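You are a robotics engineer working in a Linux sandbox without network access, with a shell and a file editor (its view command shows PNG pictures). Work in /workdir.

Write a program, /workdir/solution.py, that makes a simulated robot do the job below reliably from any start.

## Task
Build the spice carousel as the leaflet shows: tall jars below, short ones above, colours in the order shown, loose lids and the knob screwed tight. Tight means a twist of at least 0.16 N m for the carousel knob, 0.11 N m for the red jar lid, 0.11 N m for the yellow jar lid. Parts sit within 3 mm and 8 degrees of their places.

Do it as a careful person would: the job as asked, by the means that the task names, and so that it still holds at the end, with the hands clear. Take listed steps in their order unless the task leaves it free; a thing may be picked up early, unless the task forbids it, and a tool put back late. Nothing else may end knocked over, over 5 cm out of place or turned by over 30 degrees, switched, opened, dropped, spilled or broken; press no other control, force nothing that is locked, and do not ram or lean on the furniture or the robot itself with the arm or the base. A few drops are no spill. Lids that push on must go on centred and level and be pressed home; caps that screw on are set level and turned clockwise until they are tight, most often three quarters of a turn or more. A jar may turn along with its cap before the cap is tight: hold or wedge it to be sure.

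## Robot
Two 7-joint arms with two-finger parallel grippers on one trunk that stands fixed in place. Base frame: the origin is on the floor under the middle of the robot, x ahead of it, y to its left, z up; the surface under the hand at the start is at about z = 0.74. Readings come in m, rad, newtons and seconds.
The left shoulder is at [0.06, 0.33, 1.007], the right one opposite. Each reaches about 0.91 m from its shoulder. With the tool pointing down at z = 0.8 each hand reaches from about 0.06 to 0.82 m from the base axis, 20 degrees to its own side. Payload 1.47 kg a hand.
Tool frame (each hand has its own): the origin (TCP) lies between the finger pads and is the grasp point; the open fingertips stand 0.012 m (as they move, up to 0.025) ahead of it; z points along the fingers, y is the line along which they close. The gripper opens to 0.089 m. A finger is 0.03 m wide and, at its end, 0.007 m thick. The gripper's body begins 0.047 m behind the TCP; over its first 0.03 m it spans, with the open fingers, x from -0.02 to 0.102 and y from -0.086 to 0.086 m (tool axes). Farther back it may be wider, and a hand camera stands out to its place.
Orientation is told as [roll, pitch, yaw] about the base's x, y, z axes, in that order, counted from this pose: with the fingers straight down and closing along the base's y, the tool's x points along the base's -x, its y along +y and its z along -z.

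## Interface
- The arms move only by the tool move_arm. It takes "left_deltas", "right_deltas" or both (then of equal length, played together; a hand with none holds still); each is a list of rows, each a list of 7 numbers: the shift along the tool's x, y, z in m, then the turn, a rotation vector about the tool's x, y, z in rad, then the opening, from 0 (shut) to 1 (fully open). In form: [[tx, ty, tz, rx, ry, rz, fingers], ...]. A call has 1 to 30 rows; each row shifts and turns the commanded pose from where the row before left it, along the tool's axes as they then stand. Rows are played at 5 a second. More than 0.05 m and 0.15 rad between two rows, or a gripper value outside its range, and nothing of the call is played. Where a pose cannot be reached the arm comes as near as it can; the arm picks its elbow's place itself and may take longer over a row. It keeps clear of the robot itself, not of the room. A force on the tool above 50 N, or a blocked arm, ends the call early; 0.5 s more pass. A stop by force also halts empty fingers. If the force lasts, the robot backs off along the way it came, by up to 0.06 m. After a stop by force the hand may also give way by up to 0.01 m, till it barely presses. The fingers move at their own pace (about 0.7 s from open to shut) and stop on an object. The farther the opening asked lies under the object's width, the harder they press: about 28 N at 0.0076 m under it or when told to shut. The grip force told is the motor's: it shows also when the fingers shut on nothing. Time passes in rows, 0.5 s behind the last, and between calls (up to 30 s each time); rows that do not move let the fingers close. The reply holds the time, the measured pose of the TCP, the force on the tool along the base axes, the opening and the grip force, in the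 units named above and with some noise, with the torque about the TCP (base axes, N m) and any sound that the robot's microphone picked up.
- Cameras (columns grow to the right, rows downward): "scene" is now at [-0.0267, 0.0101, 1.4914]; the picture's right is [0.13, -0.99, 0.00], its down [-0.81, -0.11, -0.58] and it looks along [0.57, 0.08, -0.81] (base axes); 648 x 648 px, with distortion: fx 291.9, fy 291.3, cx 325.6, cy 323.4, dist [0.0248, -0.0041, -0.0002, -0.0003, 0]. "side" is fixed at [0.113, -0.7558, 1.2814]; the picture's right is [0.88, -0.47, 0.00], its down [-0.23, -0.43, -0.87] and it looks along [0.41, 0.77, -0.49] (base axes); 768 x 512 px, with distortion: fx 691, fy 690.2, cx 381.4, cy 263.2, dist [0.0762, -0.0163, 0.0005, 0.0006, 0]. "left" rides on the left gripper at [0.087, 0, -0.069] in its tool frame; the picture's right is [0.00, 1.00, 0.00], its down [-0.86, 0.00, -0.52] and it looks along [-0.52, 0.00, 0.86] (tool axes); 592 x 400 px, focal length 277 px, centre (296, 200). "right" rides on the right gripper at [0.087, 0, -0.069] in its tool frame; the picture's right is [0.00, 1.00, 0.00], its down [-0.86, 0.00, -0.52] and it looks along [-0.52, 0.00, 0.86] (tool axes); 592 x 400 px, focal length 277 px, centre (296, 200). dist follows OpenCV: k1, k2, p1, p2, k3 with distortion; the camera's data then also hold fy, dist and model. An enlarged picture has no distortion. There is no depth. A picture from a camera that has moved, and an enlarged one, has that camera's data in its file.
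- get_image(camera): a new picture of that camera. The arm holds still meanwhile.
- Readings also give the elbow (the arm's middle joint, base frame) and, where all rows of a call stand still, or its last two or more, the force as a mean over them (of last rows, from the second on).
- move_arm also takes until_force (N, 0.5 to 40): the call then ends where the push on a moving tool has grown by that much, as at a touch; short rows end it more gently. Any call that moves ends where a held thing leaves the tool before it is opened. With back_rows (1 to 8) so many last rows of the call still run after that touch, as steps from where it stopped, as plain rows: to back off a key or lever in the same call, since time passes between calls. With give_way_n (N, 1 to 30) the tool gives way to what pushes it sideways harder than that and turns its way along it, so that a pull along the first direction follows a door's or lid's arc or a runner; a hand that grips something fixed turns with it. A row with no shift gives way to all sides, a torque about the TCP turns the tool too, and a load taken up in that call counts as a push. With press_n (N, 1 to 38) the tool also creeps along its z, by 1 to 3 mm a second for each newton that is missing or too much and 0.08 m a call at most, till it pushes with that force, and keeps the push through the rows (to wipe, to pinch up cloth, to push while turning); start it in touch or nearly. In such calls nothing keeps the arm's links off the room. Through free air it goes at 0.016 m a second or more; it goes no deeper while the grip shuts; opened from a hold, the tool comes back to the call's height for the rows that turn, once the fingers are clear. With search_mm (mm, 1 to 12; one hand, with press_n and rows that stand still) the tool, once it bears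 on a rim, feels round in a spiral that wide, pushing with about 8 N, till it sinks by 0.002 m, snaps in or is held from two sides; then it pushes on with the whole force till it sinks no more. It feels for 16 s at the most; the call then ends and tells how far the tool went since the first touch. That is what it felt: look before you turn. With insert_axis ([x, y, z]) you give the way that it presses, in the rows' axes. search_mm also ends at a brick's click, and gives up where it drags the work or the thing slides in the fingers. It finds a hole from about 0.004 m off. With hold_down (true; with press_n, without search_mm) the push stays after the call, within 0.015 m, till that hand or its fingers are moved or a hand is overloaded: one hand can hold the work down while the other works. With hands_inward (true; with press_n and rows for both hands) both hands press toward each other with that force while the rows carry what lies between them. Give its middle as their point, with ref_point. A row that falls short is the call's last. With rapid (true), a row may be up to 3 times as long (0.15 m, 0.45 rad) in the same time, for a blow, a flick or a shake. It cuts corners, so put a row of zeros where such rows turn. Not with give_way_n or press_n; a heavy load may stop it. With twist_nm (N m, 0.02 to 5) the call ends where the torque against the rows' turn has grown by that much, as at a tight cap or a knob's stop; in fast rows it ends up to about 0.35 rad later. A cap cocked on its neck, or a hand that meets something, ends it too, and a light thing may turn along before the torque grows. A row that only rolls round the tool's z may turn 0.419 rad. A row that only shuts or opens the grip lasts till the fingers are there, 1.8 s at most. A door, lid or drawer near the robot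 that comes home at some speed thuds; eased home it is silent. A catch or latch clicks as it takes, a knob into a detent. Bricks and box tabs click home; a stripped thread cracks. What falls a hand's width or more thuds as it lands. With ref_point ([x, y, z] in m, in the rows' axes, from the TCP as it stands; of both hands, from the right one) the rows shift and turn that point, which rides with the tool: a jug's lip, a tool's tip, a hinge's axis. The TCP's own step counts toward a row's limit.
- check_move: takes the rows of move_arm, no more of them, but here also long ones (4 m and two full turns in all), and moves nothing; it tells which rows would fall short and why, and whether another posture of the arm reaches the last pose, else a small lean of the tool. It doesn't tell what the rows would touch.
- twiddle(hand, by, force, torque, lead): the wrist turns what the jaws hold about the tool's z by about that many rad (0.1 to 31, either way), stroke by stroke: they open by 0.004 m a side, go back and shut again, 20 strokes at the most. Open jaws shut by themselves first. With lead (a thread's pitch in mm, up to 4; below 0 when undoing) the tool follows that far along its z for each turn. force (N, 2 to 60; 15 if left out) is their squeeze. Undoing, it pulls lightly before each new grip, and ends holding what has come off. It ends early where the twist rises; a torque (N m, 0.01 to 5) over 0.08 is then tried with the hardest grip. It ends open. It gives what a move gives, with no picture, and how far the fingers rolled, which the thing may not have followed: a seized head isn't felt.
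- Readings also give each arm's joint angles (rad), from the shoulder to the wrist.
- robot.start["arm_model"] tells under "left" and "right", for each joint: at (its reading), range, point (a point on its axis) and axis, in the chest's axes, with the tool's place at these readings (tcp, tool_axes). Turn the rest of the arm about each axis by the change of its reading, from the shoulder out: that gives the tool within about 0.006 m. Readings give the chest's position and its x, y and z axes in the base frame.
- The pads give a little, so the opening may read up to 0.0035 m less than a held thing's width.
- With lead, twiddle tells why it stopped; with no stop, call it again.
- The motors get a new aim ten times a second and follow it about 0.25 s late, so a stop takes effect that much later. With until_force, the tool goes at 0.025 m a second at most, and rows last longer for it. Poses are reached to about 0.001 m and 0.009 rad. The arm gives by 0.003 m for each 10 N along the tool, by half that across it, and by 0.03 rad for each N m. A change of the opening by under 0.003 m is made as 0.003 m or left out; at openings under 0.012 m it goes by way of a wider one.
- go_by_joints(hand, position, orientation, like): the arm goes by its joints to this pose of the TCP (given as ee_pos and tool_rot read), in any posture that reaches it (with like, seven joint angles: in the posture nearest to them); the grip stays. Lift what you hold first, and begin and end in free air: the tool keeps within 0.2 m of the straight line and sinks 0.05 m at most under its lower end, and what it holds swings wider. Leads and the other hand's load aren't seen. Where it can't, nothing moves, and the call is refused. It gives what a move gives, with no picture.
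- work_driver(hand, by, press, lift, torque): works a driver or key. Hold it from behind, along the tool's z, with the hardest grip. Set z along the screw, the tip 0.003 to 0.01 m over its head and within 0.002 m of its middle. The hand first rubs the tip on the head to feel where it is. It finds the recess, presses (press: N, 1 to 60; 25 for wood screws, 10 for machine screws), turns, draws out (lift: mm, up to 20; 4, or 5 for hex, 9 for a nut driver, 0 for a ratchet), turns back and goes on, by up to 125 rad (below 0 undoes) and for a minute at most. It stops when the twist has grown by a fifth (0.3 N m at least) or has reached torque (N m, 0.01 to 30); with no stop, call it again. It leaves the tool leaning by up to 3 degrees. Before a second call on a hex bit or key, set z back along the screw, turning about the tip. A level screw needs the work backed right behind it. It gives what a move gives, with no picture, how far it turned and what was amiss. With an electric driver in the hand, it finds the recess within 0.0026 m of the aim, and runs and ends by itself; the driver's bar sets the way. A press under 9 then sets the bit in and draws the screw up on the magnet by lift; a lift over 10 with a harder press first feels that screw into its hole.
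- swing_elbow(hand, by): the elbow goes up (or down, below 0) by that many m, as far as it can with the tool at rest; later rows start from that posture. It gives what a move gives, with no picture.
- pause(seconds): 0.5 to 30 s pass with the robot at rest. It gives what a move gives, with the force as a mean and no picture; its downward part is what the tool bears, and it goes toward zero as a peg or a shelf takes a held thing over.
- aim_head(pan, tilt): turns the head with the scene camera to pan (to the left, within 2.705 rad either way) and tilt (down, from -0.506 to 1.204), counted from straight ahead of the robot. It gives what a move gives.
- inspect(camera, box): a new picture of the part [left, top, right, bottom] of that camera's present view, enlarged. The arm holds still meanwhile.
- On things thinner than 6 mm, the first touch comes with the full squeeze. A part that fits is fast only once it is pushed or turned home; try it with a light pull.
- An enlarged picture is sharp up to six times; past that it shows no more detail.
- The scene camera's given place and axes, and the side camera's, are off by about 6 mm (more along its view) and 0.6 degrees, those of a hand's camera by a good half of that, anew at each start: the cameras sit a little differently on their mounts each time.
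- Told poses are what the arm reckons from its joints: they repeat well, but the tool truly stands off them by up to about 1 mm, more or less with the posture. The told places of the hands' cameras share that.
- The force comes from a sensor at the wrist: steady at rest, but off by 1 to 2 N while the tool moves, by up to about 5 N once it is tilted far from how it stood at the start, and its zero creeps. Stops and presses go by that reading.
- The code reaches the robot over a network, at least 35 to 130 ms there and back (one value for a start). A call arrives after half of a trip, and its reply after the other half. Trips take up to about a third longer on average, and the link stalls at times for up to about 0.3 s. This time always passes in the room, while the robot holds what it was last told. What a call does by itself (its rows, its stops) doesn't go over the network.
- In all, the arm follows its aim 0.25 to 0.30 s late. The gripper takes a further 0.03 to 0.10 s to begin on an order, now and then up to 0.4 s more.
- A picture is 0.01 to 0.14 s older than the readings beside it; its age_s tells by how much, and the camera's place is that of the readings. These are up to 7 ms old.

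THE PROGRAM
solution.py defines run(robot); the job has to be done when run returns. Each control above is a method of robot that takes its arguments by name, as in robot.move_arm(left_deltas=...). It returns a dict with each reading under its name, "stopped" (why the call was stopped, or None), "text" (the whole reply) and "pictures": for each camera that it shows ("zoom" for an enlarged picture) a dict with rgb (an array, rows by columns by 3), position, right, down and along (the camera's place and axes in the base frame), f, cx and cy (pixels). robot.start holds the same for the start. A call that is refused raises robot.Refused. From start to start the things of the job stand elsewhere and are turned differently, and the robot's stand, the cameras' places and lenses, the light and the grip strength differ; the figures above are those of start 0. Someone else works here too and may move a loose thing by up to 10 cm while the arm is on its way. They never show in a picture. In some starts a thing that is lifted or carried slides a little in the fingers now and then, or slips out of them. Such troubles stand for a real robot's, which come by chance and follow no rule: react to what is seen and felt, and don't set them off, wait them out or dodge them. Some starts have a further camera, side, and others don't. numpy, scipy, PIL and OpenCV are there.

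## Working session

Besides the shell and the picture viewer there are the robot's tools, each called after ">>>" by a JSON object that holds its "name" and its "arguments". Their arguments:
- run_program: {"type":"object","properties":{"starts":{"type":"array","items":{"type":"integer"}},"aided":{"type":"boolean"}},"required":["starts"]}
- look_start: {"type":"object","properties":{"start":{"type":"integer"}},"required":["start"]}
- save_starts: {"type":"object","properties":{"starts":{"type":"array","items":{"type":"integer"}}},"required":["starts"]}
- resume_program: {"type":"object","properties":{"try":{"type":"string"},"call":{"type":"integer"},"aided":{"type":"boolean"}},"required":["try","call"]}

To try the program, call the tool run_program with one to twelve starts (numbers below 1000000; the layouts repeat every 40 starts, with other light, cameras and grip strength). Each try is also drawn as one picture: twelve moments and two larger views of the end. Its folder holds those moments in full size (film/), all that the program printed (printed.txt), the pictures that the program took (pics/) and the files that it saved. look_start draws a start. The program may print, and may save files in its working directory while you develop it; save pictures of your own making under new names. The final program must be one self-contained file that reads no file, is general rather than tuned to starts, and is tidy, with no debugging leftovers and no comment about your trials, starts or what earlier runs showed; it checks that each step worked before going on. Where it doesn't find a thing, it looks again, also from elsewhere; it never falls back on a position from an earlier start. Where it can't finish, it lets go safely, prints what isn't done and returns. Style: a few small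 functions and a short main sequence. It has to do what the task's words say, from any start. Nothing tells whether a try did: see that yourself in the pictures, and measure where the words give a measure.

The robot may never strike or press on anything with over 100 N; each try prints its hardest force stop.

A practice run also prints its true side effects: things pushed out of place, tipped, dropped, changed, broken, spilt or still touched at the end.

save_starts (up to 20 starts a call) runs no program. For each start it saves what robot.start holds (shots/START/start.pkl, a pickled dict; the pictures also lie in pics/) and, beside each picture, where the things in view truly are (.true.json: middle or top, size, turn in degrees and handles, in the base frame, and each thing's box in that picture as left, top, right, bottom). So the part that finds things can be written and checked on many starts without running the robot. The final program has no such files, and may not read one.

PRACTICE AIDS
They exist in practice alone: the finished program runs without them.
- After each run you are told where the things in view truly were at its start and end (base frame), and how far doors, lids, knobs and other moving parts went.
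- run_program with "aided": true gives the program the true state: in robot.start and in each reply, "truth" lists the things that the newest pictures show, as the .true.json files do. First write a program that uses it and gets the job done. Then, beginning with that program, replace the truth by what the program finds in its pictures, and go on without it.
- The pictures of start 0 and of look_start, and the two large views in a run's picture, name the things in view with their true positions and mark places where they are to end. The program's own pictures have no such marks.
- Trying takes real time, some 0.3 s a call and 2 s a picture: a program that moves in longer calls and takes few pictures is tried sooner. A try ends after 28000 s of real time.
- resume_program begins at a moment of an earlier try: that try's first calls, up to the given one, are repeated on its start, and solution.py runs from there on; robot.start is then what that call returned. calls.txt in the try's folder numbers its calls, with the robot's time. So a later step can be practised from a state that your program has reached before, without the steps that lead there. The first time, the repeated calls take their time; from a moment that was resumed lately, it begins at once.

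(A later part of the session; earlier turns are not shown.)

```bash
cd /workdir; cat dev/p2.py
```

```text
# ---------------------------------------------------------------- the arms

OPEN = 0.0888
TOOL_AT_ZERO = np.diag([-1.0, 1.0, -1.0])


class Trouble(Exception):
    """A step didn't go as planned."""


class Replan(Exception):
    """Nothing is amiss, but the step has to be planned anew."""


def attitude(heading, tilt):
    """The camera stands towards heading; the fingers lean that way by tilt (camera up), or away (camera low)."""
    return rot(heading * UP) @ rot([0, -tilt, 0]) @ np.diag([1.0, -1.0, -1.0])


def heading_of(R):
    return bearing(-R[:, 1]) - np.pi / 2


def shifted(pose, by):
    return pose[0] + by, pose[1]


def raised(pose, height):
    return shifted(pose, height * UP)


def backed_off(pose, distance):
    return shifted(pose, -distance * pose[1][:, 2])


def swung(pose, centre, angle):
    """The pose turned about the vertical through centre."""
    return centre + rot(angle * UP) @ (pose[0] - centre), rot(angle * UP) @ pose[1]


def arc(pose, centre, angle, rise=0.0, step=0.08):
    return [raised(swung(pose, centre, angle * t), rise * t) for t in np.linspace(0, 1, int(abs(angle) / step) + 2)[1:]]


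def line(start, end, turn=None, split=1):
    """Poses from start to end, split to a row. The heading changes by turn, or else the short way round."""
    (p0, R0), (p1, R1) = start, end
    turn = wrap(heading_of(R1) - heading_of(R0)) if turn is None else turn
    rest = Rotation.from_matrix(R0.T @ rot(-turn * UP) @ R1).as_rotvec()
    count = int(max(np.linalg.norm(p1 - p0) / 0.035, (abs(turn) + np.linalg.norm(rest)) / 0.14) + 1) * split
    return [(p0 + t * (p1 - p0), rot(t * turn * UP) @ R0 @ rot(t * rest)) for t in np.linspace(0, 1, count + 1)[1:]]


class Arm:
    """One arm with its gripper and camera. Poses are pairs (TCP, tool axes)."""

    def __init__(self, robot, readings, name):
        self.robot, self.readings, self.name = robot, readings, name
        self.side = 1 if name == "left" else -1
        self.shoulder = np.array([0.06, 0.33 * self.side, 1.007])
        self.rest = np.array([0.36, 0.54 * self.side, 1.07]), attitude(0.3 * self.side, 0.4)
        self.camera, self.opening = Camera(), OPEN
        self.load = self.hold = self.origin = None

    def __getitem__(self, reading):
        return np.array(self.readings[f"{self.name}_{reading}"])

    @property
    def pose(self):
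        return self["ee_pos"], Rotation.from_euler("xyz", self["tool_rot"]).as_matrix() @ TOOL_AT_ZERO

    @property
    def gap(self):
        return float(self["opening"])

    @property
    def is_parked(self):
        return np.linalg.norm(self.pose[0] - self.rest[0]) < 0.02

    def twist(self, centre):
        """The torque on the hand about the vertical through centre."""
        return (self["torque"] + np.cross(self.pose[0] - centre, self["ft_force"]))[2]

    def roll(self, pose):
        """The heading of a pose against the direction from the shoulder: about the angle of the last joint."""
        return wrap(heading_of(pose[1]) - bearing(pose[0] - self.shoulder))

    def wrist(self, pose):
        """About the middle of the wrist, which stands off the tool's axis towards a point under the shoulder."""
        on_axis = pose[0] - 0.2467 * pose[1][:, 2]
        towards = self.shoulder - 0.3 * (1 + pose[1][2, 2]) * UP - on_axis
        return on_axis + 0.076 * unit(towards - (towards @ pose[1][:, 2]) * pose[1][:, 2])

    def elbow(self, wrist):
        """Where the elbow is when it stands as high as it goes."""
        way, reach = unit(wrist - self.shoulder), min(np.linalg.norm(wrist - self.shoulder), 0.648)
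        along = (reach ** 2 + 0.2977 ** 2 - 0.3512 ** 2) / (2 * reach)
        return self.shoulder + along * way + np.sqrt(0.2977 ** 2 - along ** 2) * unit(UP - way[2] * way)

    def posture(self, pose):
        """Roughly the joint angles for a pose, with the elbow high and the forearm untwisted."""
        elbow = self.elbow(wrist := self.wrist(pose))
        azimuth = bearing(wrist - self.shoulder)
        upper, fore, tool = (np.arctan2(v @ level(azimuth), v[2]) for v in (elbow - self.shoulder, wrist - elbow, pose[1][:, 2]))
        upper, fore = upper - 0.177, fore + 0.223
        angles = -self.side * azimuth, upper, 0, fore - upper, 0, tool % (2 * np.pi) - fore, self.side * self.roll(pose)
        return [float(angle) for angle in angles]

    def bones(self, pose):
        """Points along the forearm and the wrist."""
        joints = [self.elbow(wrist := self.wrist(pose)), wrist, backed_off(pose, 0.2467)[0], backed_off(pose, 0.13)[0]]
        return np.vstack([np.linspace(a, b, n) for a, b, n in zip(joints, joints[1:], (12, 4, 5))])

    @property
    def skin(self):
        """Points on the hand and the forearm as they stand."""
        rings = self.bones(self.pose)[:, None] + 0.05 * np.vstack([np.eye(3), -np.eye(3)])
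        return np.vstack([hand_skin(self.pose, self.gap), *rings])

    def slack(self, pose):
        """How much farther the arm could stretch at this pose."""
        return 0.649 - np.linalg.norm(self.wrist(pose) - self.shoulder)

    def strain(self, pose):
        """The cost of a pose for the arm alone."""
        slack, roll = self.slack(pose), abs(self.roll(pose))
        return 20 * max(0.04 - slack, 0) + 0.4 * (roll / np.pi) ** 2 if slack > 0.006 and roll < 3.0 else np.inf

    def flight(self, start, end, split=1):
        """As line, but turning the way that keeps the last joint within its range."""
        roll = self.roll(start)
        if np.allclose(start[0], self.pose[0], atol=0.15) and abs(roll) > 2.4:
            joint = self["joint angles"][6] * self.side
            roll = joint + wrap(roll - joint)
        sweep = bearing(end[0] - self.shoulder) - bearing(start[0] - self.shoulder)
        return line(start, end, self.roll(end) - roll + sweep, split)

    def rows(self, poses):
        return [[*map(float, R.T @ (q - p)), *map(float, Rotation.from_matrix(R.T @ Q).as_rotvec()), self.opening / OPEN]
                for (p, R), (q, Q) in zip([self.pose, *poses], poses)]

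    def reaches(self, stops):
        """Asks the robot whether the arm, as it stands, can go through these poses."""
        legs = [self.flight(a, b) for a, b in zip([self.pose, *stops], stops)]
        skip = sum(map(len, legs)) // (30 - len(legs)) + 1
        rows = self.rows([pose for leg in legs for pose in leg[::-skip][::-1]])
        try:
            text = self.robot.check_move(**{f"{self.name}_deltas": rows})["text"]
        except self.robot.Refused:
            log("   check refused")  #D
            return False
        if "every row is in reach" not in text: log("   check:", text[text.find("(row"):][:130])  #D
        return "every row is in reach" in text

    def swing_to(self, pose):
        """Goes to a pose by the joints, which undoes the twists that rows leave in the arm."""
        angles = Rotation.from_matrix(pose[1] @ TOOL_AT_ZERO).as_euler("xyz")
        try:
            self.readings.update(self.robot.go_by_joints(
                hand=self.name, position=pose[0].tolist(), orientation=angles.tolist(), like=self.posture(pose)))
            note(self, self.readings, pose)  #D
        except self.robot.Refused as refusal:
            log("   swing refused", str(refusal)[:200])  #D
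            pass

    def play(self, poses, expect_stop=False, **options):
        """Follows the poses and comes to rest. Tells whether the move was stopped."""
        rows = self.rows(poses) + [[0.0] * 6 + [self.opening / OPEN]]
        for i in range(0, len(rows), 30):
            reply = self.robot.move_arm(**{f"{self.name}_deltas": rows[i:i + 30]}, **options)
            self.readings.update(reply)
            note(self, reply)  #D
            if reply["stopped"] and not expect_stop:
                raise Trouble(f"the {self.name} arm was stopped: {reply['stopped']}")
            if reply["stopped"]:
                return True
        return False

    def go(self, pose, **options):
        return self.play(line(self.pose, pose), **options)

    def settle_at(self, pose, within=0.0004):
        """Goes to a pose near by, and again while it stands off it."""
        for _ in range(3):
            if np.linalg.norm(self.pose[0] - pose[0]) < within and np.allclose(self.pose[1], pose[1], atol=15 * within):
                return
            self.go(pose)
        if np.linalg.norm(self.pose[0] - pose[0]) > 0.003:
            raise Trouble(f"the {self.name} arm falls short")

    def touch(self, pose, force=7):
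        """Goes slowly towards a pose. Tells whether it met something."""
        return self.go(pose, expect_stop=True, until_force=force)

    def feel_for_hole(self):
        """Rubs what the hand holds round on what it bears on, till it sinks. Tells whether it did."""
        height = self.pose[0][2]
        self.play([self.pose], expect_stop=True, press_n=8, search_mm=5, insert_axis=(-self.pose[1][2]).tolist())
        log("   felt", (height - self.pose[0][2]) * 1000, self.readings["text"][-300:])  #D
        return self.pose[0][2] < height - 0.004

    def fingers(self, opening):
        self.opening = min(opening, OPEN)
        self.play([])

    def grip(self, width):
        self.fingers(0.0)
        self.check_grip(width)

    def check_grip(self, width):
        if not -0.005 < self.gap - width < 0.0025:
            raise Trouble(f"the {self.name} hand closed to {self.gap:.4f} m, not on something {width:.4f} m wide")

    def look(self):
        picture = self.robot.get_image(camera=self.name)["pictures"][self.name]
        view = View(picture, self.camera, *self.pose, self.gap)
        keep(self, view, picture)  #D
        return view


# ---------------------------------------------------------------- planning

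class Hold:
    """A way to have a thing in the hand: its pose (p, R) in the tool frame, and its width between the pads."""

    def __init__(self, p, R, width):
        self.p, self.R, self.width = p, R, width

    def tool(self, thing, spin):
        """The tool's pose for a thing that stands so, the hand being turned round the thing's axis by spin."""
        R = thing.R @ rot(spin * UP) @ self.R.T
        return thing.p - R @ self.p, R

    def spin(self, thing, pose):
        return bearing((thing.R.T @ pose[1] @ self.R)[:, 0])

    def like(self, thing, pose):
        """The tool's pose for the thing that is most like the one given."""
        return self.tool(thing, self.spin(thing, pose))

    def carried(self, thing, pose):
        return thing.moved(pose[0] + pose[1] @ self.p, pose[1] @ self.R)


def pinch(height, tilt, width, depth, x=0.0):
    """The pads meet the thing's axis at that height, depth behind the fingertips and x off their middle."""
    R = attitude(0, tilt).T
    return Hold(np.array([x, 0, tip_reach(width) - depth]) - height * R[:, 2], R, width)


def jar_holds(height):
    return ([pinch(height - 0.016, tilt, 0.042, 0.008, 0.007) for tilt in (0.35, 0.55, 0.15, 0.75)]
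            + [pinch(height - 0.016, tilt, 0.042, 0.008) for tilt in (-0.75, -1.0, 1.0)]
            + [pinch(0.55 * height, tilt, 0.042, 0.007) for tilt in (0.8, -0.8, 1.57, -1.57)])


HOLDS = {
    "ring": [pinch(0.0047, 0.66, 0.040, 0.003, -0.012), pinch(0.004, 0.0, 0.040, 0.0025)],
    "tray": [pinch(0.020, 0.66, 0.025, 0.003, -0.012)],
    "sleeve": [pinch(0.060, tilt, 0.0224, 0.003, -0.012) for tilt in (0.66, 0.9)]
    + [pinch(0.06, 0.0, 0.0224, 0.008), pinch(0.055, 0.8, 0.0224, 0.0), pinch(0.035, 1.57, 0.0224, 0.006)],
    "lid": [pinch(0.0105, tilt, 0.043, 0.004, x) for tilt, x in ((0.0, 0.0), (0.15, 0.0), (0.3, -0.003), (0.5, -0.006))],
    "knob": [pinch(0.0475, tilt, 0.033, 0.007) for tilt in (0.78, 0.55, 0.3, 1.47, -1.47)]
    + [Hold(np.array([0, -0.03, tip_reach(0.06) - 0.006]), rot([-np.pi / 2, 0, 0]) @ rot(np.pi / 2 * UP), 0.060)],
    "tall": jar_holds(0.082), "open tall": jar_holds(0.082), "short": jar_holds(0.052), "open short": jar_holds(0.052),
}
STEADYING = {"tall": [pinch(0.034, tilt, 0.042, 0.007) for tilt in (-0.9, -1.0)],
             "short": [pinch(0.025, -1.57, 0.042, 0.006)]}
SPINS = np.arange(24) * np.pi / 12
ROOM_NEEDED = np.array([1.5, 1.5, 3, 3, 4, 4, 8, 6, 4, 2, 10]) / 1000     # by each box of the hand
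ROOM_IN_FLIGHT = np.maximum(2 * ROOM_NEEDED, 0.014)


def room(pose, gap, points, needed=ROOM_NEEDED):
    """How far each point is from the hand, in multiples of the room that is needed there (3 at most)."""
    q, boxes = (points - pose[0]) @ pose[1], hand_boxes(gap)
    q[:, 1] = abs(q[:, 1])
    near = (abs(q[:, 0] - 0.02) < 0.115) & (q[:, 1] < 0.105) & (q[:, 2] < 0.04)
    d = np.maximum(boxes[:, None, 0::2] - q[near], q[near] - boxes[:, None, 1::2])
    result = np.full(len(points), 3.0)
    result[near] = np.minimum((np.linalg.norm(np.maximum(d, 0), axis=2) / needed[:, None]).min(0), 3)
    return result


def hand_skin(pose, gap):
    """Points along the edges of the hand's boxes."""
    corners = box_corners(hand_boxes(gap))
    edges = [corners[:, i] * t + corners[:, i | bit] * (1 - t)
             for bit in (1, 2, 4) for i in range(8) if not i & bit for t in np.linspace(0, 1, 7)]
    return pose[0] + np.vstack(edges) @ pose[1].T


class Obstacles:
    """Points on all that a hand may run into, each with its owner if that could be moved away."""

    def __init__(self, fixed, loose):
        self.loose = list(loose)
        pieces = [fixed] + [t.skin for t in self.loose]
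        self.points, self.owners = np.vstack(pieces), np.repeat(np.arange(len(pieces)) - 1, [len(p) for p in pieces])

    def wrist_room(self, arm, pose):
        wrist = arm.wrist(pose)
        return (cdist([wrist], self.points)[0] - 0.055) / 0.01 if wrist[2] < 1.0 else np.array(3.0)

    def judge(self, arm, poses, gap, ground=MAT):
        """The cost of coming to the first pose by way of the others (infinite if it can't be) and what is in the way."""
        strain = arm.strain(poses[0])
        rooms, corners = np.full(len(self.points), 3.0), box_corners(hand_boxes(gap))
        for pose in poses:
            heights = (pose[0][2] + corners @ pose[1][2]).min(1).reshape(2, -1) - ground
            if strain == np.inf or heights[:, :2].min() < 0 or heights[:, 2:].min() < 0.007 or arm.wrist(pose)[2] < ground + 0.07:
                return np.inf, []
            rooms = np.minimum(rooms, np.minimum(room(pose, gap, self.points), self.wrist_room(arm, pose)))
        owners = np.unique(self.owners[rooms < 1])
        if -1 in owners:
            return np.inf, []
        blockers, least = [self.loose[i] for i in owners], rooms[~np.isin(self.owners, owners)].min()
        return strain + 0.3 * (3 - least) + sum(5 if t.kind == "tray" else 1.5 for t in blockers), blockers

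    def passable(self, poses, gap, arm):
        """Whether the hand and what it carries pass all with room to spare."""
        for pose in poses:
            if room(pose, gap, self.points, ROOM_IN_FLIGHT).min() < 1 or self.wrist_room(arm, pose).min() < 1:
                return False
            if arm.load:
                skin = arm.hold.carried(arm.load, pose).skin
                centre = (skin.min(0) + skin.max(0))[:2] / 2
                radius = np.linalg.norm(skin[:, :2] - centre, axis=1).max() + 0.015
                under = np.linalg.norm(self.points[:, :2] - centre, axis=1) < radius
                if skin[:, 2].min() < self.points[under, 2].max(initial=MAT) + 0.015:
                    return False
        return True


class Seat:
    """Where a thing is to go: offset from a base part, in that part's axes, and by depth below the mouth of the fit."""

    def __init__(self, base, offset=(0, 0, 0), depth=0.009, holds=None):
        self.base, self.offset, self.holds = base, np.array(offset, float), holds
        self.depth, self.entry = depth, depth + 0.007

    def ghost(self, thing):
        return thing.moved(self.base.p + self.base.R @ self.offset, self.base.R)


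Stance = namedtuple("Stance", "cost pose blockers")
Way = namedtuple("Way", "cost key arm hold take put")
Crew = namedtuple("Crew", "cost key turn turner hold start sweep holder steady blockers")


def stances(arm, hold, thing, gap, obstacles, spins=SPINS, rise=0.09):
    """The best ways for the hand to stand round a thing."""
    found, ground = [], min(MAT, thing.skin[:, 2].min()) - 0.0002
    for spin in spins:
        pose = hold.tool(thing, spin)
        if pose[1][2, 2] < -0.4 and abs(pose[1][2, 1]) < 0.3 and arm.slack(raised(pose, rise)) > 0.004:
            cost, blockers = obstacles.judge(arm, [raised(pose, h) for h in (0, 0.025, 0.05, 0.075, 0.1)], gap, ground)
            found += [Stance(cost + 2 * abs(pose[1][2, 1]), pose, blockers)] * int(cost < np.inf)
    return sorted(found, key=lambda s: s.cost)[:3]


def best_stroke(costs, steps):
    """Of the costs at all SPINS, the run of one of these lengths that is best: its cost, upper end and sweep."""
    options = [(np.max([np.roll(costs, k) for k in range(n + 1)], 0) + 0.8 / n, n) for n in steps]
    worst, n = min(options, key=lambda option: option[0].min())
    return worst.min(), worst.argmin(), n * SPINS[1]


def crews(arms, tray, jar, lid, obstacles, tried):
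    """Ways for one hand to steady a jar in its pocket while the other turns the lid, the tray being turned first."""
    outward, found = bearing(jar.p - tray.p), []
    neighbours = np.vstack([t.skin for t in tray.riders if t is not jar])
    rod = np.r_[tray.p[:2], 0] + np.arange(0.85, 0.92, 0.004)[:, None] * UP
    for grip, off, hold in product(STEADYING[jar.kind], (0, -0.2, 0.2), HOLDS["lid"]):
        steady = grip.tool(jar, outward + off - bearing(jar.R[:, 0]))
        poses, other_hand = [hold.tool(lid, spin) for spin in SPINS], hand_skin(steady, 0.042)
        rooms = np.array([min(room(pose, 0.048, other_hand, np.maximum(ROOM_NEEDED * 0.8, 0.004)).min(),
                              room(pose, 0.048, rod, ROOM_NEEDED + 0.004).min()) for pose in poses])
        crowding = np.where(rooms < 1, np.inf, 1 / np.maximum(rooms, 1)) + 0.3 * (3 - room(steady, 0.05, neighbours).min())
        for side, (turner, holder) in product(np.arange(-5, 6) * np.pi / 12, (arms, arms[::-1])):
            turn = wrap(np.pi + side - outward)
            turned, held = [swung(pose, tray.p, turn) for pose in poses], swung(steady, tray.p, turn)
            strains = [c if c == np.inf else c + turner.strain(raised(pose, 0.02)) for c, pose in zip(crowding, turned)]
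            cost, k, sweep = best_stroke(np.array(strains), (1, 2, 3, 4))
            if cost < np.inf:
                more, blockers = obstacles.judge(holder, [backed_off(held, d) for d in (0, 0.02, 0.04, 0.07, 0.11)], 0.06)
                askew = abs(wrap(holder.roll(held) - np.pi)) * abs(held[1][2, 0])
                apart = min(cdist(holder.bones(held), turner.bones(turned[k - n])).min() for n in (0, round(sweep / SPINS[1])))
                cost += more + askew ** 2 + 30 * max(0.15 - apart, 0) + tried[key := (jar.kind, turner, side)]
                found.append(Crew(cost, key, turn, turner, hold, turned[k], sweep, holder, held, blockers))
    return sorted((crew for crew in found if crew.cost < np.inf), key=lambda crew: crew.cost)
```

```bash
cd /workdir; cat dev/p3.py
```

```text
# ---------------------------------------------------------------- the bench

SURVEY = ((0.50, 0.30, -2.2, 0.2), (0.56, 0.36, -1.3, 0.55), (0.60, 0.17, -0.2, 0.55),
          (0.44, 0.17, 0.0, 0.55), (0.45, 0.42, 0.1, 0.55), (0.60, 0.38, 1.0, 0.55))   # x, y, heading, tilt
BUILT_IN = np.array([0.004, 0.004, 0.001, 0.02, 0.02, 1e-5])
IN_HAND = np.array([0.003, 0.003, 0.003, 0.05, 0.05, 1e-5])


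class Bench:
    """What stands where on the table, and the two arms that work there."""

    def __init__(self, robot, foot, parts):
        readings = dict(robot.start)
        self.arms = [Arm(robot, readings, name) for name in ("left", "right")]
        self.foot, self.loose, self.built = foot, list(parts), [foot]
        self.typical = self.leaflet = self.clutter = self.area = None
        self.tried = Counter()

    @property
    def things(self):
        return self.built + self.loose

    def obstacles(self, fixed=(), without=(), points=()):
        fixed = [t for t in (*self.built, *fixed) if t not in without]
        return Obstacles(np.vstack([self.leaflet, self.clutter, *points] + [t.skin for t in fixed]),
                         [t for t in self.loose if t not in (*fixed, *without)])

    def partner(self, arm):
        return self.arms[arm is self.arms[0]]

    def route(self, arm, start, end):
        """The poses over start and end between which the hand passes over everything, no higher than need be."""
        obstacles = self.obstacles(without=[arm.load], points=[self.partner(arm).skin])
        for top in np.arange(min(start[0][2], end[0][2]), 1.16, 0.012):
            a, b = (raised(pose, max(top - pose[0][2], 0)) for pose in (start, end))
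            if obstacles.passable([a, *arm.flight(a, b, 4)], max(arm.opening, arm.gap), arm):
                return a, b
        return start, end

    def travel(self, arm, end, within=0.002):
        """Goes to a pose by rows."""
        a, b = self.route(arm, start := arm.pose, end)
        arm.play((line(start, a) + [a]) * int(a[0][2] > start[0][2]) + arm.flight(a, b))
        if b[0][2] > end[0][2]:
            arm.settle_at(b, 0.005)
        arm.settle_at(end, within)

    def gate(self, arm, pose):
        """A pose like this one, but well within reach and high enough to be swung to or from."""
        out = (pose[0] - arm.shoulder) * [1, 1, 0]
        pose = shifted(pose, unit(out) * min(0.55 - np.linalg.norm(out), 0))
        lowest = min(hand_skin(pose, OPEN)[:, 2].min(), arm.wrist(pose)[2] - 0.05)
        return raised(pose, max(max(t.at(t.shape.height)[2] for t in self.built) + 0.065 - lowest, 0))

    def approach(self, arm, end, within=0.002):
        """Brings the empty hand to a pose, with the arm in its plain posture."""
        if np.linalg.norm((gate := self.gate(arm, arm.pose))[0] - arm.pose[0]) > 0.005:
            self.travel(arm, gate, 0.02)
        arm.swing_to(gate := self.gate(arm, end))
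        if not np.allclose(arm.pose[0], end[0], atol=within) or arm.gap < arm.opening - 0.003:
            self.travel(arm, end, within)

    def clear_above(self, arm, pose):
        """The lowest pose over this one at which the hand is clear of everything."""
        obstacles = self.obstacles(without=[arm.load], points=[self.partner(arm).skin])
        while not obstacles.passable([pose], arm.gap if arm.load else OPEN, arm) and pose[0][2] < 1.1:
            pose = raised(pose, 0.01)
        return pose

    def park(self, arm):
        if not arm.is_parked:
            self.approach(arm, arm.rest, 0.01)


# ---------------------------------------------------------------- looking

def sweep(bench, shift):
    """Takes pictures of the whole table with both hands."""
    views = []
    for (x, y, heading, tilt), arm in product(SURVEY, bench.arms):
        arm.opening = OPEN
        pose = np.array([x + shift, 0.04 + y * arm.side + shift, 1.05]), attitude(heading * arm.side, tilt)
        arm.play(arm.flight(arm.pose, pose))
        views.append(arm.look())
    return views


def survey(bench):
    """Calibrates the hand cameras and finds all parts."""
    views, cameras = [arm.look() for arm in bench.arms], [arm.camera for arm in bench.arms]
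    large = [t for t in bench.things if t.kind in ("foot", "tray")]
    for shift in (0.0, 0.04, -0.04):
        views += sweep(bench, shift)
        bench.typical = calibrate(views, cameras)
        if not (missing := search(large, views, [], bench.typical)):
            bench.leaflet = leaflet_points(views, bench.foot)
            if not (missing := search([t for t in bench.loose if t not in large], views, large, bench.typical, bench.leaflet)):
                break
    else:
        raise Trouble("can't find the " + ", the ".join(map(str, missing)))
    standing = [t for t in bench.things if t.tilt < 0.01]
    fit(standing, views, STANDING, bench.things, (0.002, 0.001), cameras)
    bench.area = cv2.convexHull(np.float32([t.p[:2] for t in standing]))
    edge = max(bench.foot.p[1] + 0.49, *(t.skin[:, 1].max() + 0.004 for t in bench.loose))
    bench.clutter = np.mgrid[0.3:0.9:0.012, 0:0.25:0.012, 0:1].reshape(3, -1).T + [0, edge, MAT + 0.04]


def resurvey(bench):
    """Looks for all loose things afresh."""
    views, missing = [], bench.loose
    log("resurvey")  #D
    for arm in bench.arms:
        bench.park(arm)
    for shift in (0.0, 0.04, -0.04):
        views += sweep(bench, shift)
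        check_carousel(bench, views)
        missing = [t for t in missing if not confirm(bench, t, views)]
        if missing:
            missing = search(missing, views, [t for t in bench.things if t not in missing], bench.typical, bench.leaflet)
        if not missing:
            return
    raise Trouble("can't find the " + ", the ".join(map(str, missing)))


def confirm(bench, thing, views):
    """Refits a loose thing where it is thought to be. Tells whether it is there."""
    others = [t for t in bench.things if t is not thing]
    found = thing.moved(np.r_[thing.p[:2], MAT], rot(bearing(thing.R[:, 0]) * UP))
    share = fit([found], views, STANDING, others)[0] if thing.tilt < 0.03 and thing.p[2] < MAT + 0.004 else 0
    if share < 0.75 * bench.typical:
        share, found = locate(thing, views, others, 0.8 * bench.typical)
    if share < 0.7 * bench.typical or np.linalg.norm(found.middle - thing.middle) > 0.002: log("   confirm", thing, round(share / bench.typical, 2), (found.middle - thing.middle) * 1000, round(found.tilt, 3), colour_of(found, views, others))  #D
    look_alikes = thing.is_jar or thing.kind == "lid"
    if share < 0.6 * bench.typical or look_alikes and colour_of(found, views, others) not in (thing.colour, None):
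        return False
    thing.place(found.p, found.R)
    return True


def strayed(bench, view):
    """Whether a loose thing that should be in plain view is gone from its place."""
    for thing in bench.loose:
        others = [t for t in bench.things if t is not thing]
        if view.shows(thing.skin).all() and len(thing.outline(view.p, others)[0]) > 0.8 * len(thing.outline(view.p)[0]):
            share = fit([thing.moved(thing.p, thing.R)], [view], STANDING, others, (0.004, 0.0015))[0] / bench.typical
            if share < 0.55: log("   strayed?", thing, round(share, 2), round(np.linalg.norm(thing.p - view.p), 2))  #D
            if share < 0.3:
                return True
    return False


def refit(bench, part, views):
    """Measures where a part of the carousel is, and returns how much higher it seems than it should be."""
    before = part.p
    share = fit([part], views, STANDING if part is bench.foot else BUILT_IN, bench.things)[0]
    higher, ray = part.p[2] - before[2], np.mean([unit(part.at(0.04) - view.p) for view in views], 0)
    shift = -higher * ray * 6 * ray[2] / (6 * ray[2] ** 2 + 1)       # a picture tells least along its line of sight
    part.place(np.r_[(part.p + shift)[:2], before[2]], part.R)
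    log("   refit", part, round(share / bench.typical, 2), ((part.p - before)[:2] * 1000).round(1), round(higher * 1000, 1), part.p, part.R[:2, 2].round(3), round(bearing(part.R[:, 0]), 3))  #D
    if share < 0.45 * bench.typical:
        raise Trouble(f"the {part} isn't where it should be")
    return higher


def check_carousel(bench, views, base=None):
    """Measures the top tray with its jars, or the foot before there is one, and then the base, a jar or the foot."""
    top = ([bench.foot] + [t for t in bench.built if t.kind == "tray"])[-1]
    for measured in dict.fromkeys([top, base or top]):
        refit(bench, measured, views)
        for part in bench.built:
            if not part.is_jar and not measured.is_jar:
                part.place(part.p + (measured.at(0.02) - part.at(0.02)) * [1, 1, 0], part.R)


def check_load(bench, arm, view):
    """Measures how the thing lies in the hand, and returns it so."""
    if arm.gap < arm.hold.width - 0.005:
        raise Trouble(f"the {arm.load} has slipped out of the hand")
    expected, held = (arm.hold.carried(arm.load, arm.pose) for _ in range(2))
    share = fit([held], [view], IN_HAND)[0]
    log("   in hand", round(share / bench.typical, 2), (held.p - expected.p) @ arm.pose[1] * 1000, swing_from(expected.R[:, 2], held.R[:, 2]) @ arm.pose[1], arm.gap)  #D
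    return expected


# ---------------------------------------------------------------- choosing how

def ways(bench, thing, seat):
    """Ways to take a thing and set it on a seat, best first. Those that were tried in vain count as worse."""
    ghost, found = seat.ghost(thing), []
    rise = seat.entry + (0.07 if thing.is_jar else 0.01)
    here, there = bench.obstacles(fixed=[thing]), bench.obstacles(without=[thing])
    for (rank, hold), arm in product(enumerate(HOLDS[thing.kind][:seat.holds]), bench.arms):
        key = arm, hold, *np.rint(np.r_[thing.p, ghost.p] / 0.03)
        if bench.tried[key] < 1 and (takes := stances(arm, hold, thing, hold.width + 0.013, here)):
            extra = 0.04 * rank + 0.3 * np.linalg.norm(thing.p - arm.shoulder) + 0.05 * arm.is_parked + bench.tried[key]
            for take, put in product(takes, stances(arm, hold, ghost, hold.width + 0.006, there, rise=rise)):
                twist = 0.05 * abs(arm.roll(take.pose) - arm.roll(put.pose))
                found.append(Way(take.cost + put.cost + extra + twist, key, arm, hold, take, put))
    return sorted(found, key=lambda way: way.cost)


def free_spots(bench, thing, keep_clear):
    """Places on the mat for a thing to wait, the roomiest and handiest first."""
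    others = np.vstack([t.skin[::3] for t in bench.things if t is not thing] + [bench.leaflet[::19], *keep_clear])
    others, radius, scored, spots = others[others[:, 2] < MAT + 0.1, :2], thing.shape.r.max(), [], []
    for spot in np.mgrid[0.36:0.86:0.02, -0.4:0.5:0.02].reshape(2, -1).T:
        free = np.linalg.norm(others - spot, axis=1).min() - radius
        on_mat = cv2.pointPolygonTest(bench.area, tuple(spot), True) > radius - 0.01
        if free > 0.015 and on_mat and np.linalg.norm(spot - bench.foot.p[:2]) > 0.125 + radius:
            scored.append((min(free, 0.05) - 0.08 * np.linalg.norm(spot - [0.5, 0.3 * thing.p[1]]), spot))
    for _, spot in sorted(scored, key=lambda s: -s[0]):
        if all(np.linalg.norm(spot - s) > 0.05 for s in spots) and np.linalg.norm(spot - thing.p[:2]) > 0.03:
            spots.append(spot)
    return spots[:12]


def leads_on(bench, thing, ghost, seat):
    """Whether a thing that waited as ghost could go on from there to its seat, or at least be stood up."""
    bench.loose[bench.loose.index(thing)] = ghost
    upright = Seat(ghost.moved(np.r_[ghost.middle[:2], MAT]))
    options = ways(bench, ghost, seat) or ghost.tilt > 0.5 and ways(bench, ghost, upright)
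    bench.loose[bench.loose.index(ghost)] = thing
    return bool(options)


def set_aside(bench, thing, seat=None, keep_clear=(), depth=0):
    """Moves a thing, or what hems it in, to a free spot, from which it can go on to seat if that is given."""
    poses = [resting(thing, 0, 0)]
    if thing.tilt > 0.5:
        poses += [resting(thing, 1.47 if thing.kind == "knob" else 1.57, yaw) for yaw in (np.pi, 2.4, -2.4)]
    for crowded, pose, spot in product((False, True), poses, free_spots(bench, thing, keep_clear)):
        stop = Seat(pose.moved(pose.p + np.r_[spot - pose.middle[:2], 0], pose.R))
        if any(stop.base.holds(t.skin, 0.01).any() for t in bench.things if t is not thing):
            continue
        options = [w for w in ways(bench, thing, stop) if not w.put.blockers and (crowded and depth < 2 or not w.take.blockers)]
        if options and (seat is None or leads_on(bench, thing, stop.base, seat)):
            way = options[0]
            log("set aside", thing, thing.middle, "->", stop.base.middle, round(stop.base.tilt, 1), *way.take.blockers)  #D
            if way.take.blockers:
                return set_aside(bench, way.take.blockers[0], None, [hand_skin(way.take.pose, OPEN), *keep_clear], depth + 1)
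            return carry(bench, thing, stop, way)
    raise Trouble(f"no way to move the {thing}")


def prepare(bench, thing, seat):
    """Makes a way from the thing to its seat, setting it or other things aside where need be."""
    for _ in range(8):
        if not (options := ways(bench, thing, seat)):
            set_aside(bench, thing, seat)
        elif blockers := options[0].take.blockers + options[0].put.blockers:
            set_aside(bench, blockers[0], None, [hand_skin(s.pose, OPEN) for s in (options[0].take, options[0].put)])
        else:
            return options[0]
    raise Trouble(f"no way to bring the {thing}")


# ---------------------------------------------------------------- handling

def hover(bench, arm, pose, height=0.05):
    """Brings the open hand over a pose, with the other one out of the way, and takes a picture."""
    bench.park(bench.partner(arm))
    arm.opening = OPEN
    bench.approach(arm, bench.clear_above(arm, raised(pose, height)))
    return arm.look()


def insist(bench, key, possible):
    """Gives up a plan that the arm can't follow."""
    if not possible:
        bench.tried[key] += 1
        raise Replan


def straddle(arm, thing, pose, opening):
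    """Comes straight down round a thing."""
    arm.opening = opening
    arm.settle_at((np.r_[pose[0][:2], arm.pose[0][2]], pose[1]), 0.001)
    if arm.touch(pose) and arm.pose[0][2] > pose[0][2] + 0.003:
        raise Trouble(f"the hand met something on its way down to the {thing}")
    arm.settle_at(pose)


def lookout(bench, arm, seat, pose):
    """The pose over a seat from which the hand sees it past what it holds."""
    aside = 0.045 * level(bearing(pose[0] - arm.shoulder) + arm.side * 2.0)
    return bench.clear_above(arm, shifted(raised(pose, seat.entry), aside * (seat.base in bench.built)))


def can_carry(bench, thing, seat, way):
    """Whether the arm, as it stands over the thing, can take it all the way to its seat."""
    arm, stops = way.arm, [way.take.pose]
    arm.load, arm.hold, arm.opening = thing, way.hold, way.hold.width
    for end in (lookout(bench, arm, seat, way.put.pose), raised(way.put.pose, seat.entry)):
        stops += [*bench.route(arm, stops[-1], end), end]
    arm.load, arm.opening = None, OPEN
    return arm.reaches(stops + [way.put.pose])


def take(bench, thing, seat, way):
    """Takes the thing up after a close look, from three sides if it doesn't stand upright."""
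    arm, hold = way.arm, way.hold
    log("take", thing, thing.middle, arm.name, "hold", HOLDS[thing.kind].index(hold), "head", round(heading_of(way.take.pose[1]), 2), round(heading_of(way.put.pose[1]), 2), "cost", round(way.take.cost, 2), round(way.put.cost, 2))  #D
    sides = [attitude(bearing(thing.p - arm.shoulder) + turn, 0.55) for turn in (-0.5, 0.5) * int(thing.tilt > 0.01)]
    views = [hover(bench, arm, (thing.middle - 0.06 * level(heading_of(R)), R), 0.11) for R in sides]
    views.append(hover(bench, arm, way.take.pose))
    if not confirm(bench, thing, views) or strayed(bench, views[-1]):
        resurvey(bench)
        raise Replan
    spins = hold.spin(thing, way.take.pose) + np.array([0, -0.13, 0.13])
    found = [s for s in stances(arm, hold, thing, hold.width + 0.011, bench.obstacles(fixed=[thing]), spins) if not s.blockers]
    insist(bench, way.key, found and can_carry(bench, thing, seat, way))
    bench.tried[way.key] += 0.4
    straddle(arm, thing, found[0].pose, hold.width + 0.012)
    arm.grip(hold.width)
    p, R = arm.origin = arm.pose
    arm.load, arm.hold = thing, Hold((thing.p - p) @ R * [1, 0, 1] + hold.p * [0, 1, 0], R.T @ thing.R, hold.width)
    arm.go(bench.clear_above(arm, raised(arm.pose, 0.03)))


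def lower(bench, arm, seat, planned):
    """Leads the held thing down on to its seat after a close look, and leaves the fingers shut."""
    thing = arm.load
    for _ in range(4):
        bench.travel(arm, lookout(bench, arm, seat, arm.hold.like(seat.ghost(thing), planned)))
        view = arm.look()
        held = check_load(bench, arm, view)
        thing.place(held.p, held.R)
        if seat.base in bench.built and seat.base is not bench.foot:
            check_carousel(bench, [view], seat.base)
        pose = arm.hold.like(seat.ghost(thing), planned)
        bench.travel(arm, raised(pose, seat.entry), 0.0004)
        for force in (7, 12, 12):
            met = arm.touch(raised(pose, -0.0015), force)
            log("   lowered", met, (arm.pose[0] - pose[0]) * 1000, arm["ft_force"])  #D
            short = arm.pose[0][2] - pose[0][2]
            if short > seat.depth - 0.003 and seat.base is bench.foot and arm.feel_for_hole():
                pose = np.r_[arm.pose[0][:2], pose[0][2]], pose[1]
            elif not 0.003 < short < seat.depth - 0.003:
                break
        lowest = arm.pose
        if short < min(0.006, seat.depth - 0.003):
            return
        if arm.touch(raised(pose, seat.entry + 0.01), 10):        # it has caught already
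            return arm.go(lowest)
    raise Trouble(f"the {thing} doesn't go on to its seat")


def release(bench, arm):
    """Opens the fingers a little and lifts the hand clear."""
    if arm.load:
        left = arm.hold.carried(arm.load, arm.pose)
        arm.load.place(left.p, left.R)
    arm.load = None
    arm.fingers(max(arm.opening, arm.gap + 0.007))
    arm.go(bench.clear_above(arm, raised(arm.pose, 0.05)))
    arm.fingers(OPEN)


def carry(bench, thing, seat, way):
    """Takes the thing to a free spot."""
    take(bench, thing, seat, way)
    lower(bench, way.arm, seat, way.put.pose)
    release(bench, way.arm)
    if not confirm(bench, thing, [way.arm.look()]):
        raise Trouble(f"the {thing} didn't stay where it was put")


def bring(bench, thing, seat):
    """Takes the thing and sets it on its seat. Returns the arm, which still holds it."""
    way = prepare(bench, thing, seat)
    if seat.base is bench.foot:                               # what the hand will hold hides the rod
        check_carousel(bench, [hover(bench, way.arm, way.put.pose, seat.entry + 0.02)], bench.foot)
    take(bench, thing, seat, way)
    lower(bench, way.arm, seat, way.put.pose)
    return way.arm
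```

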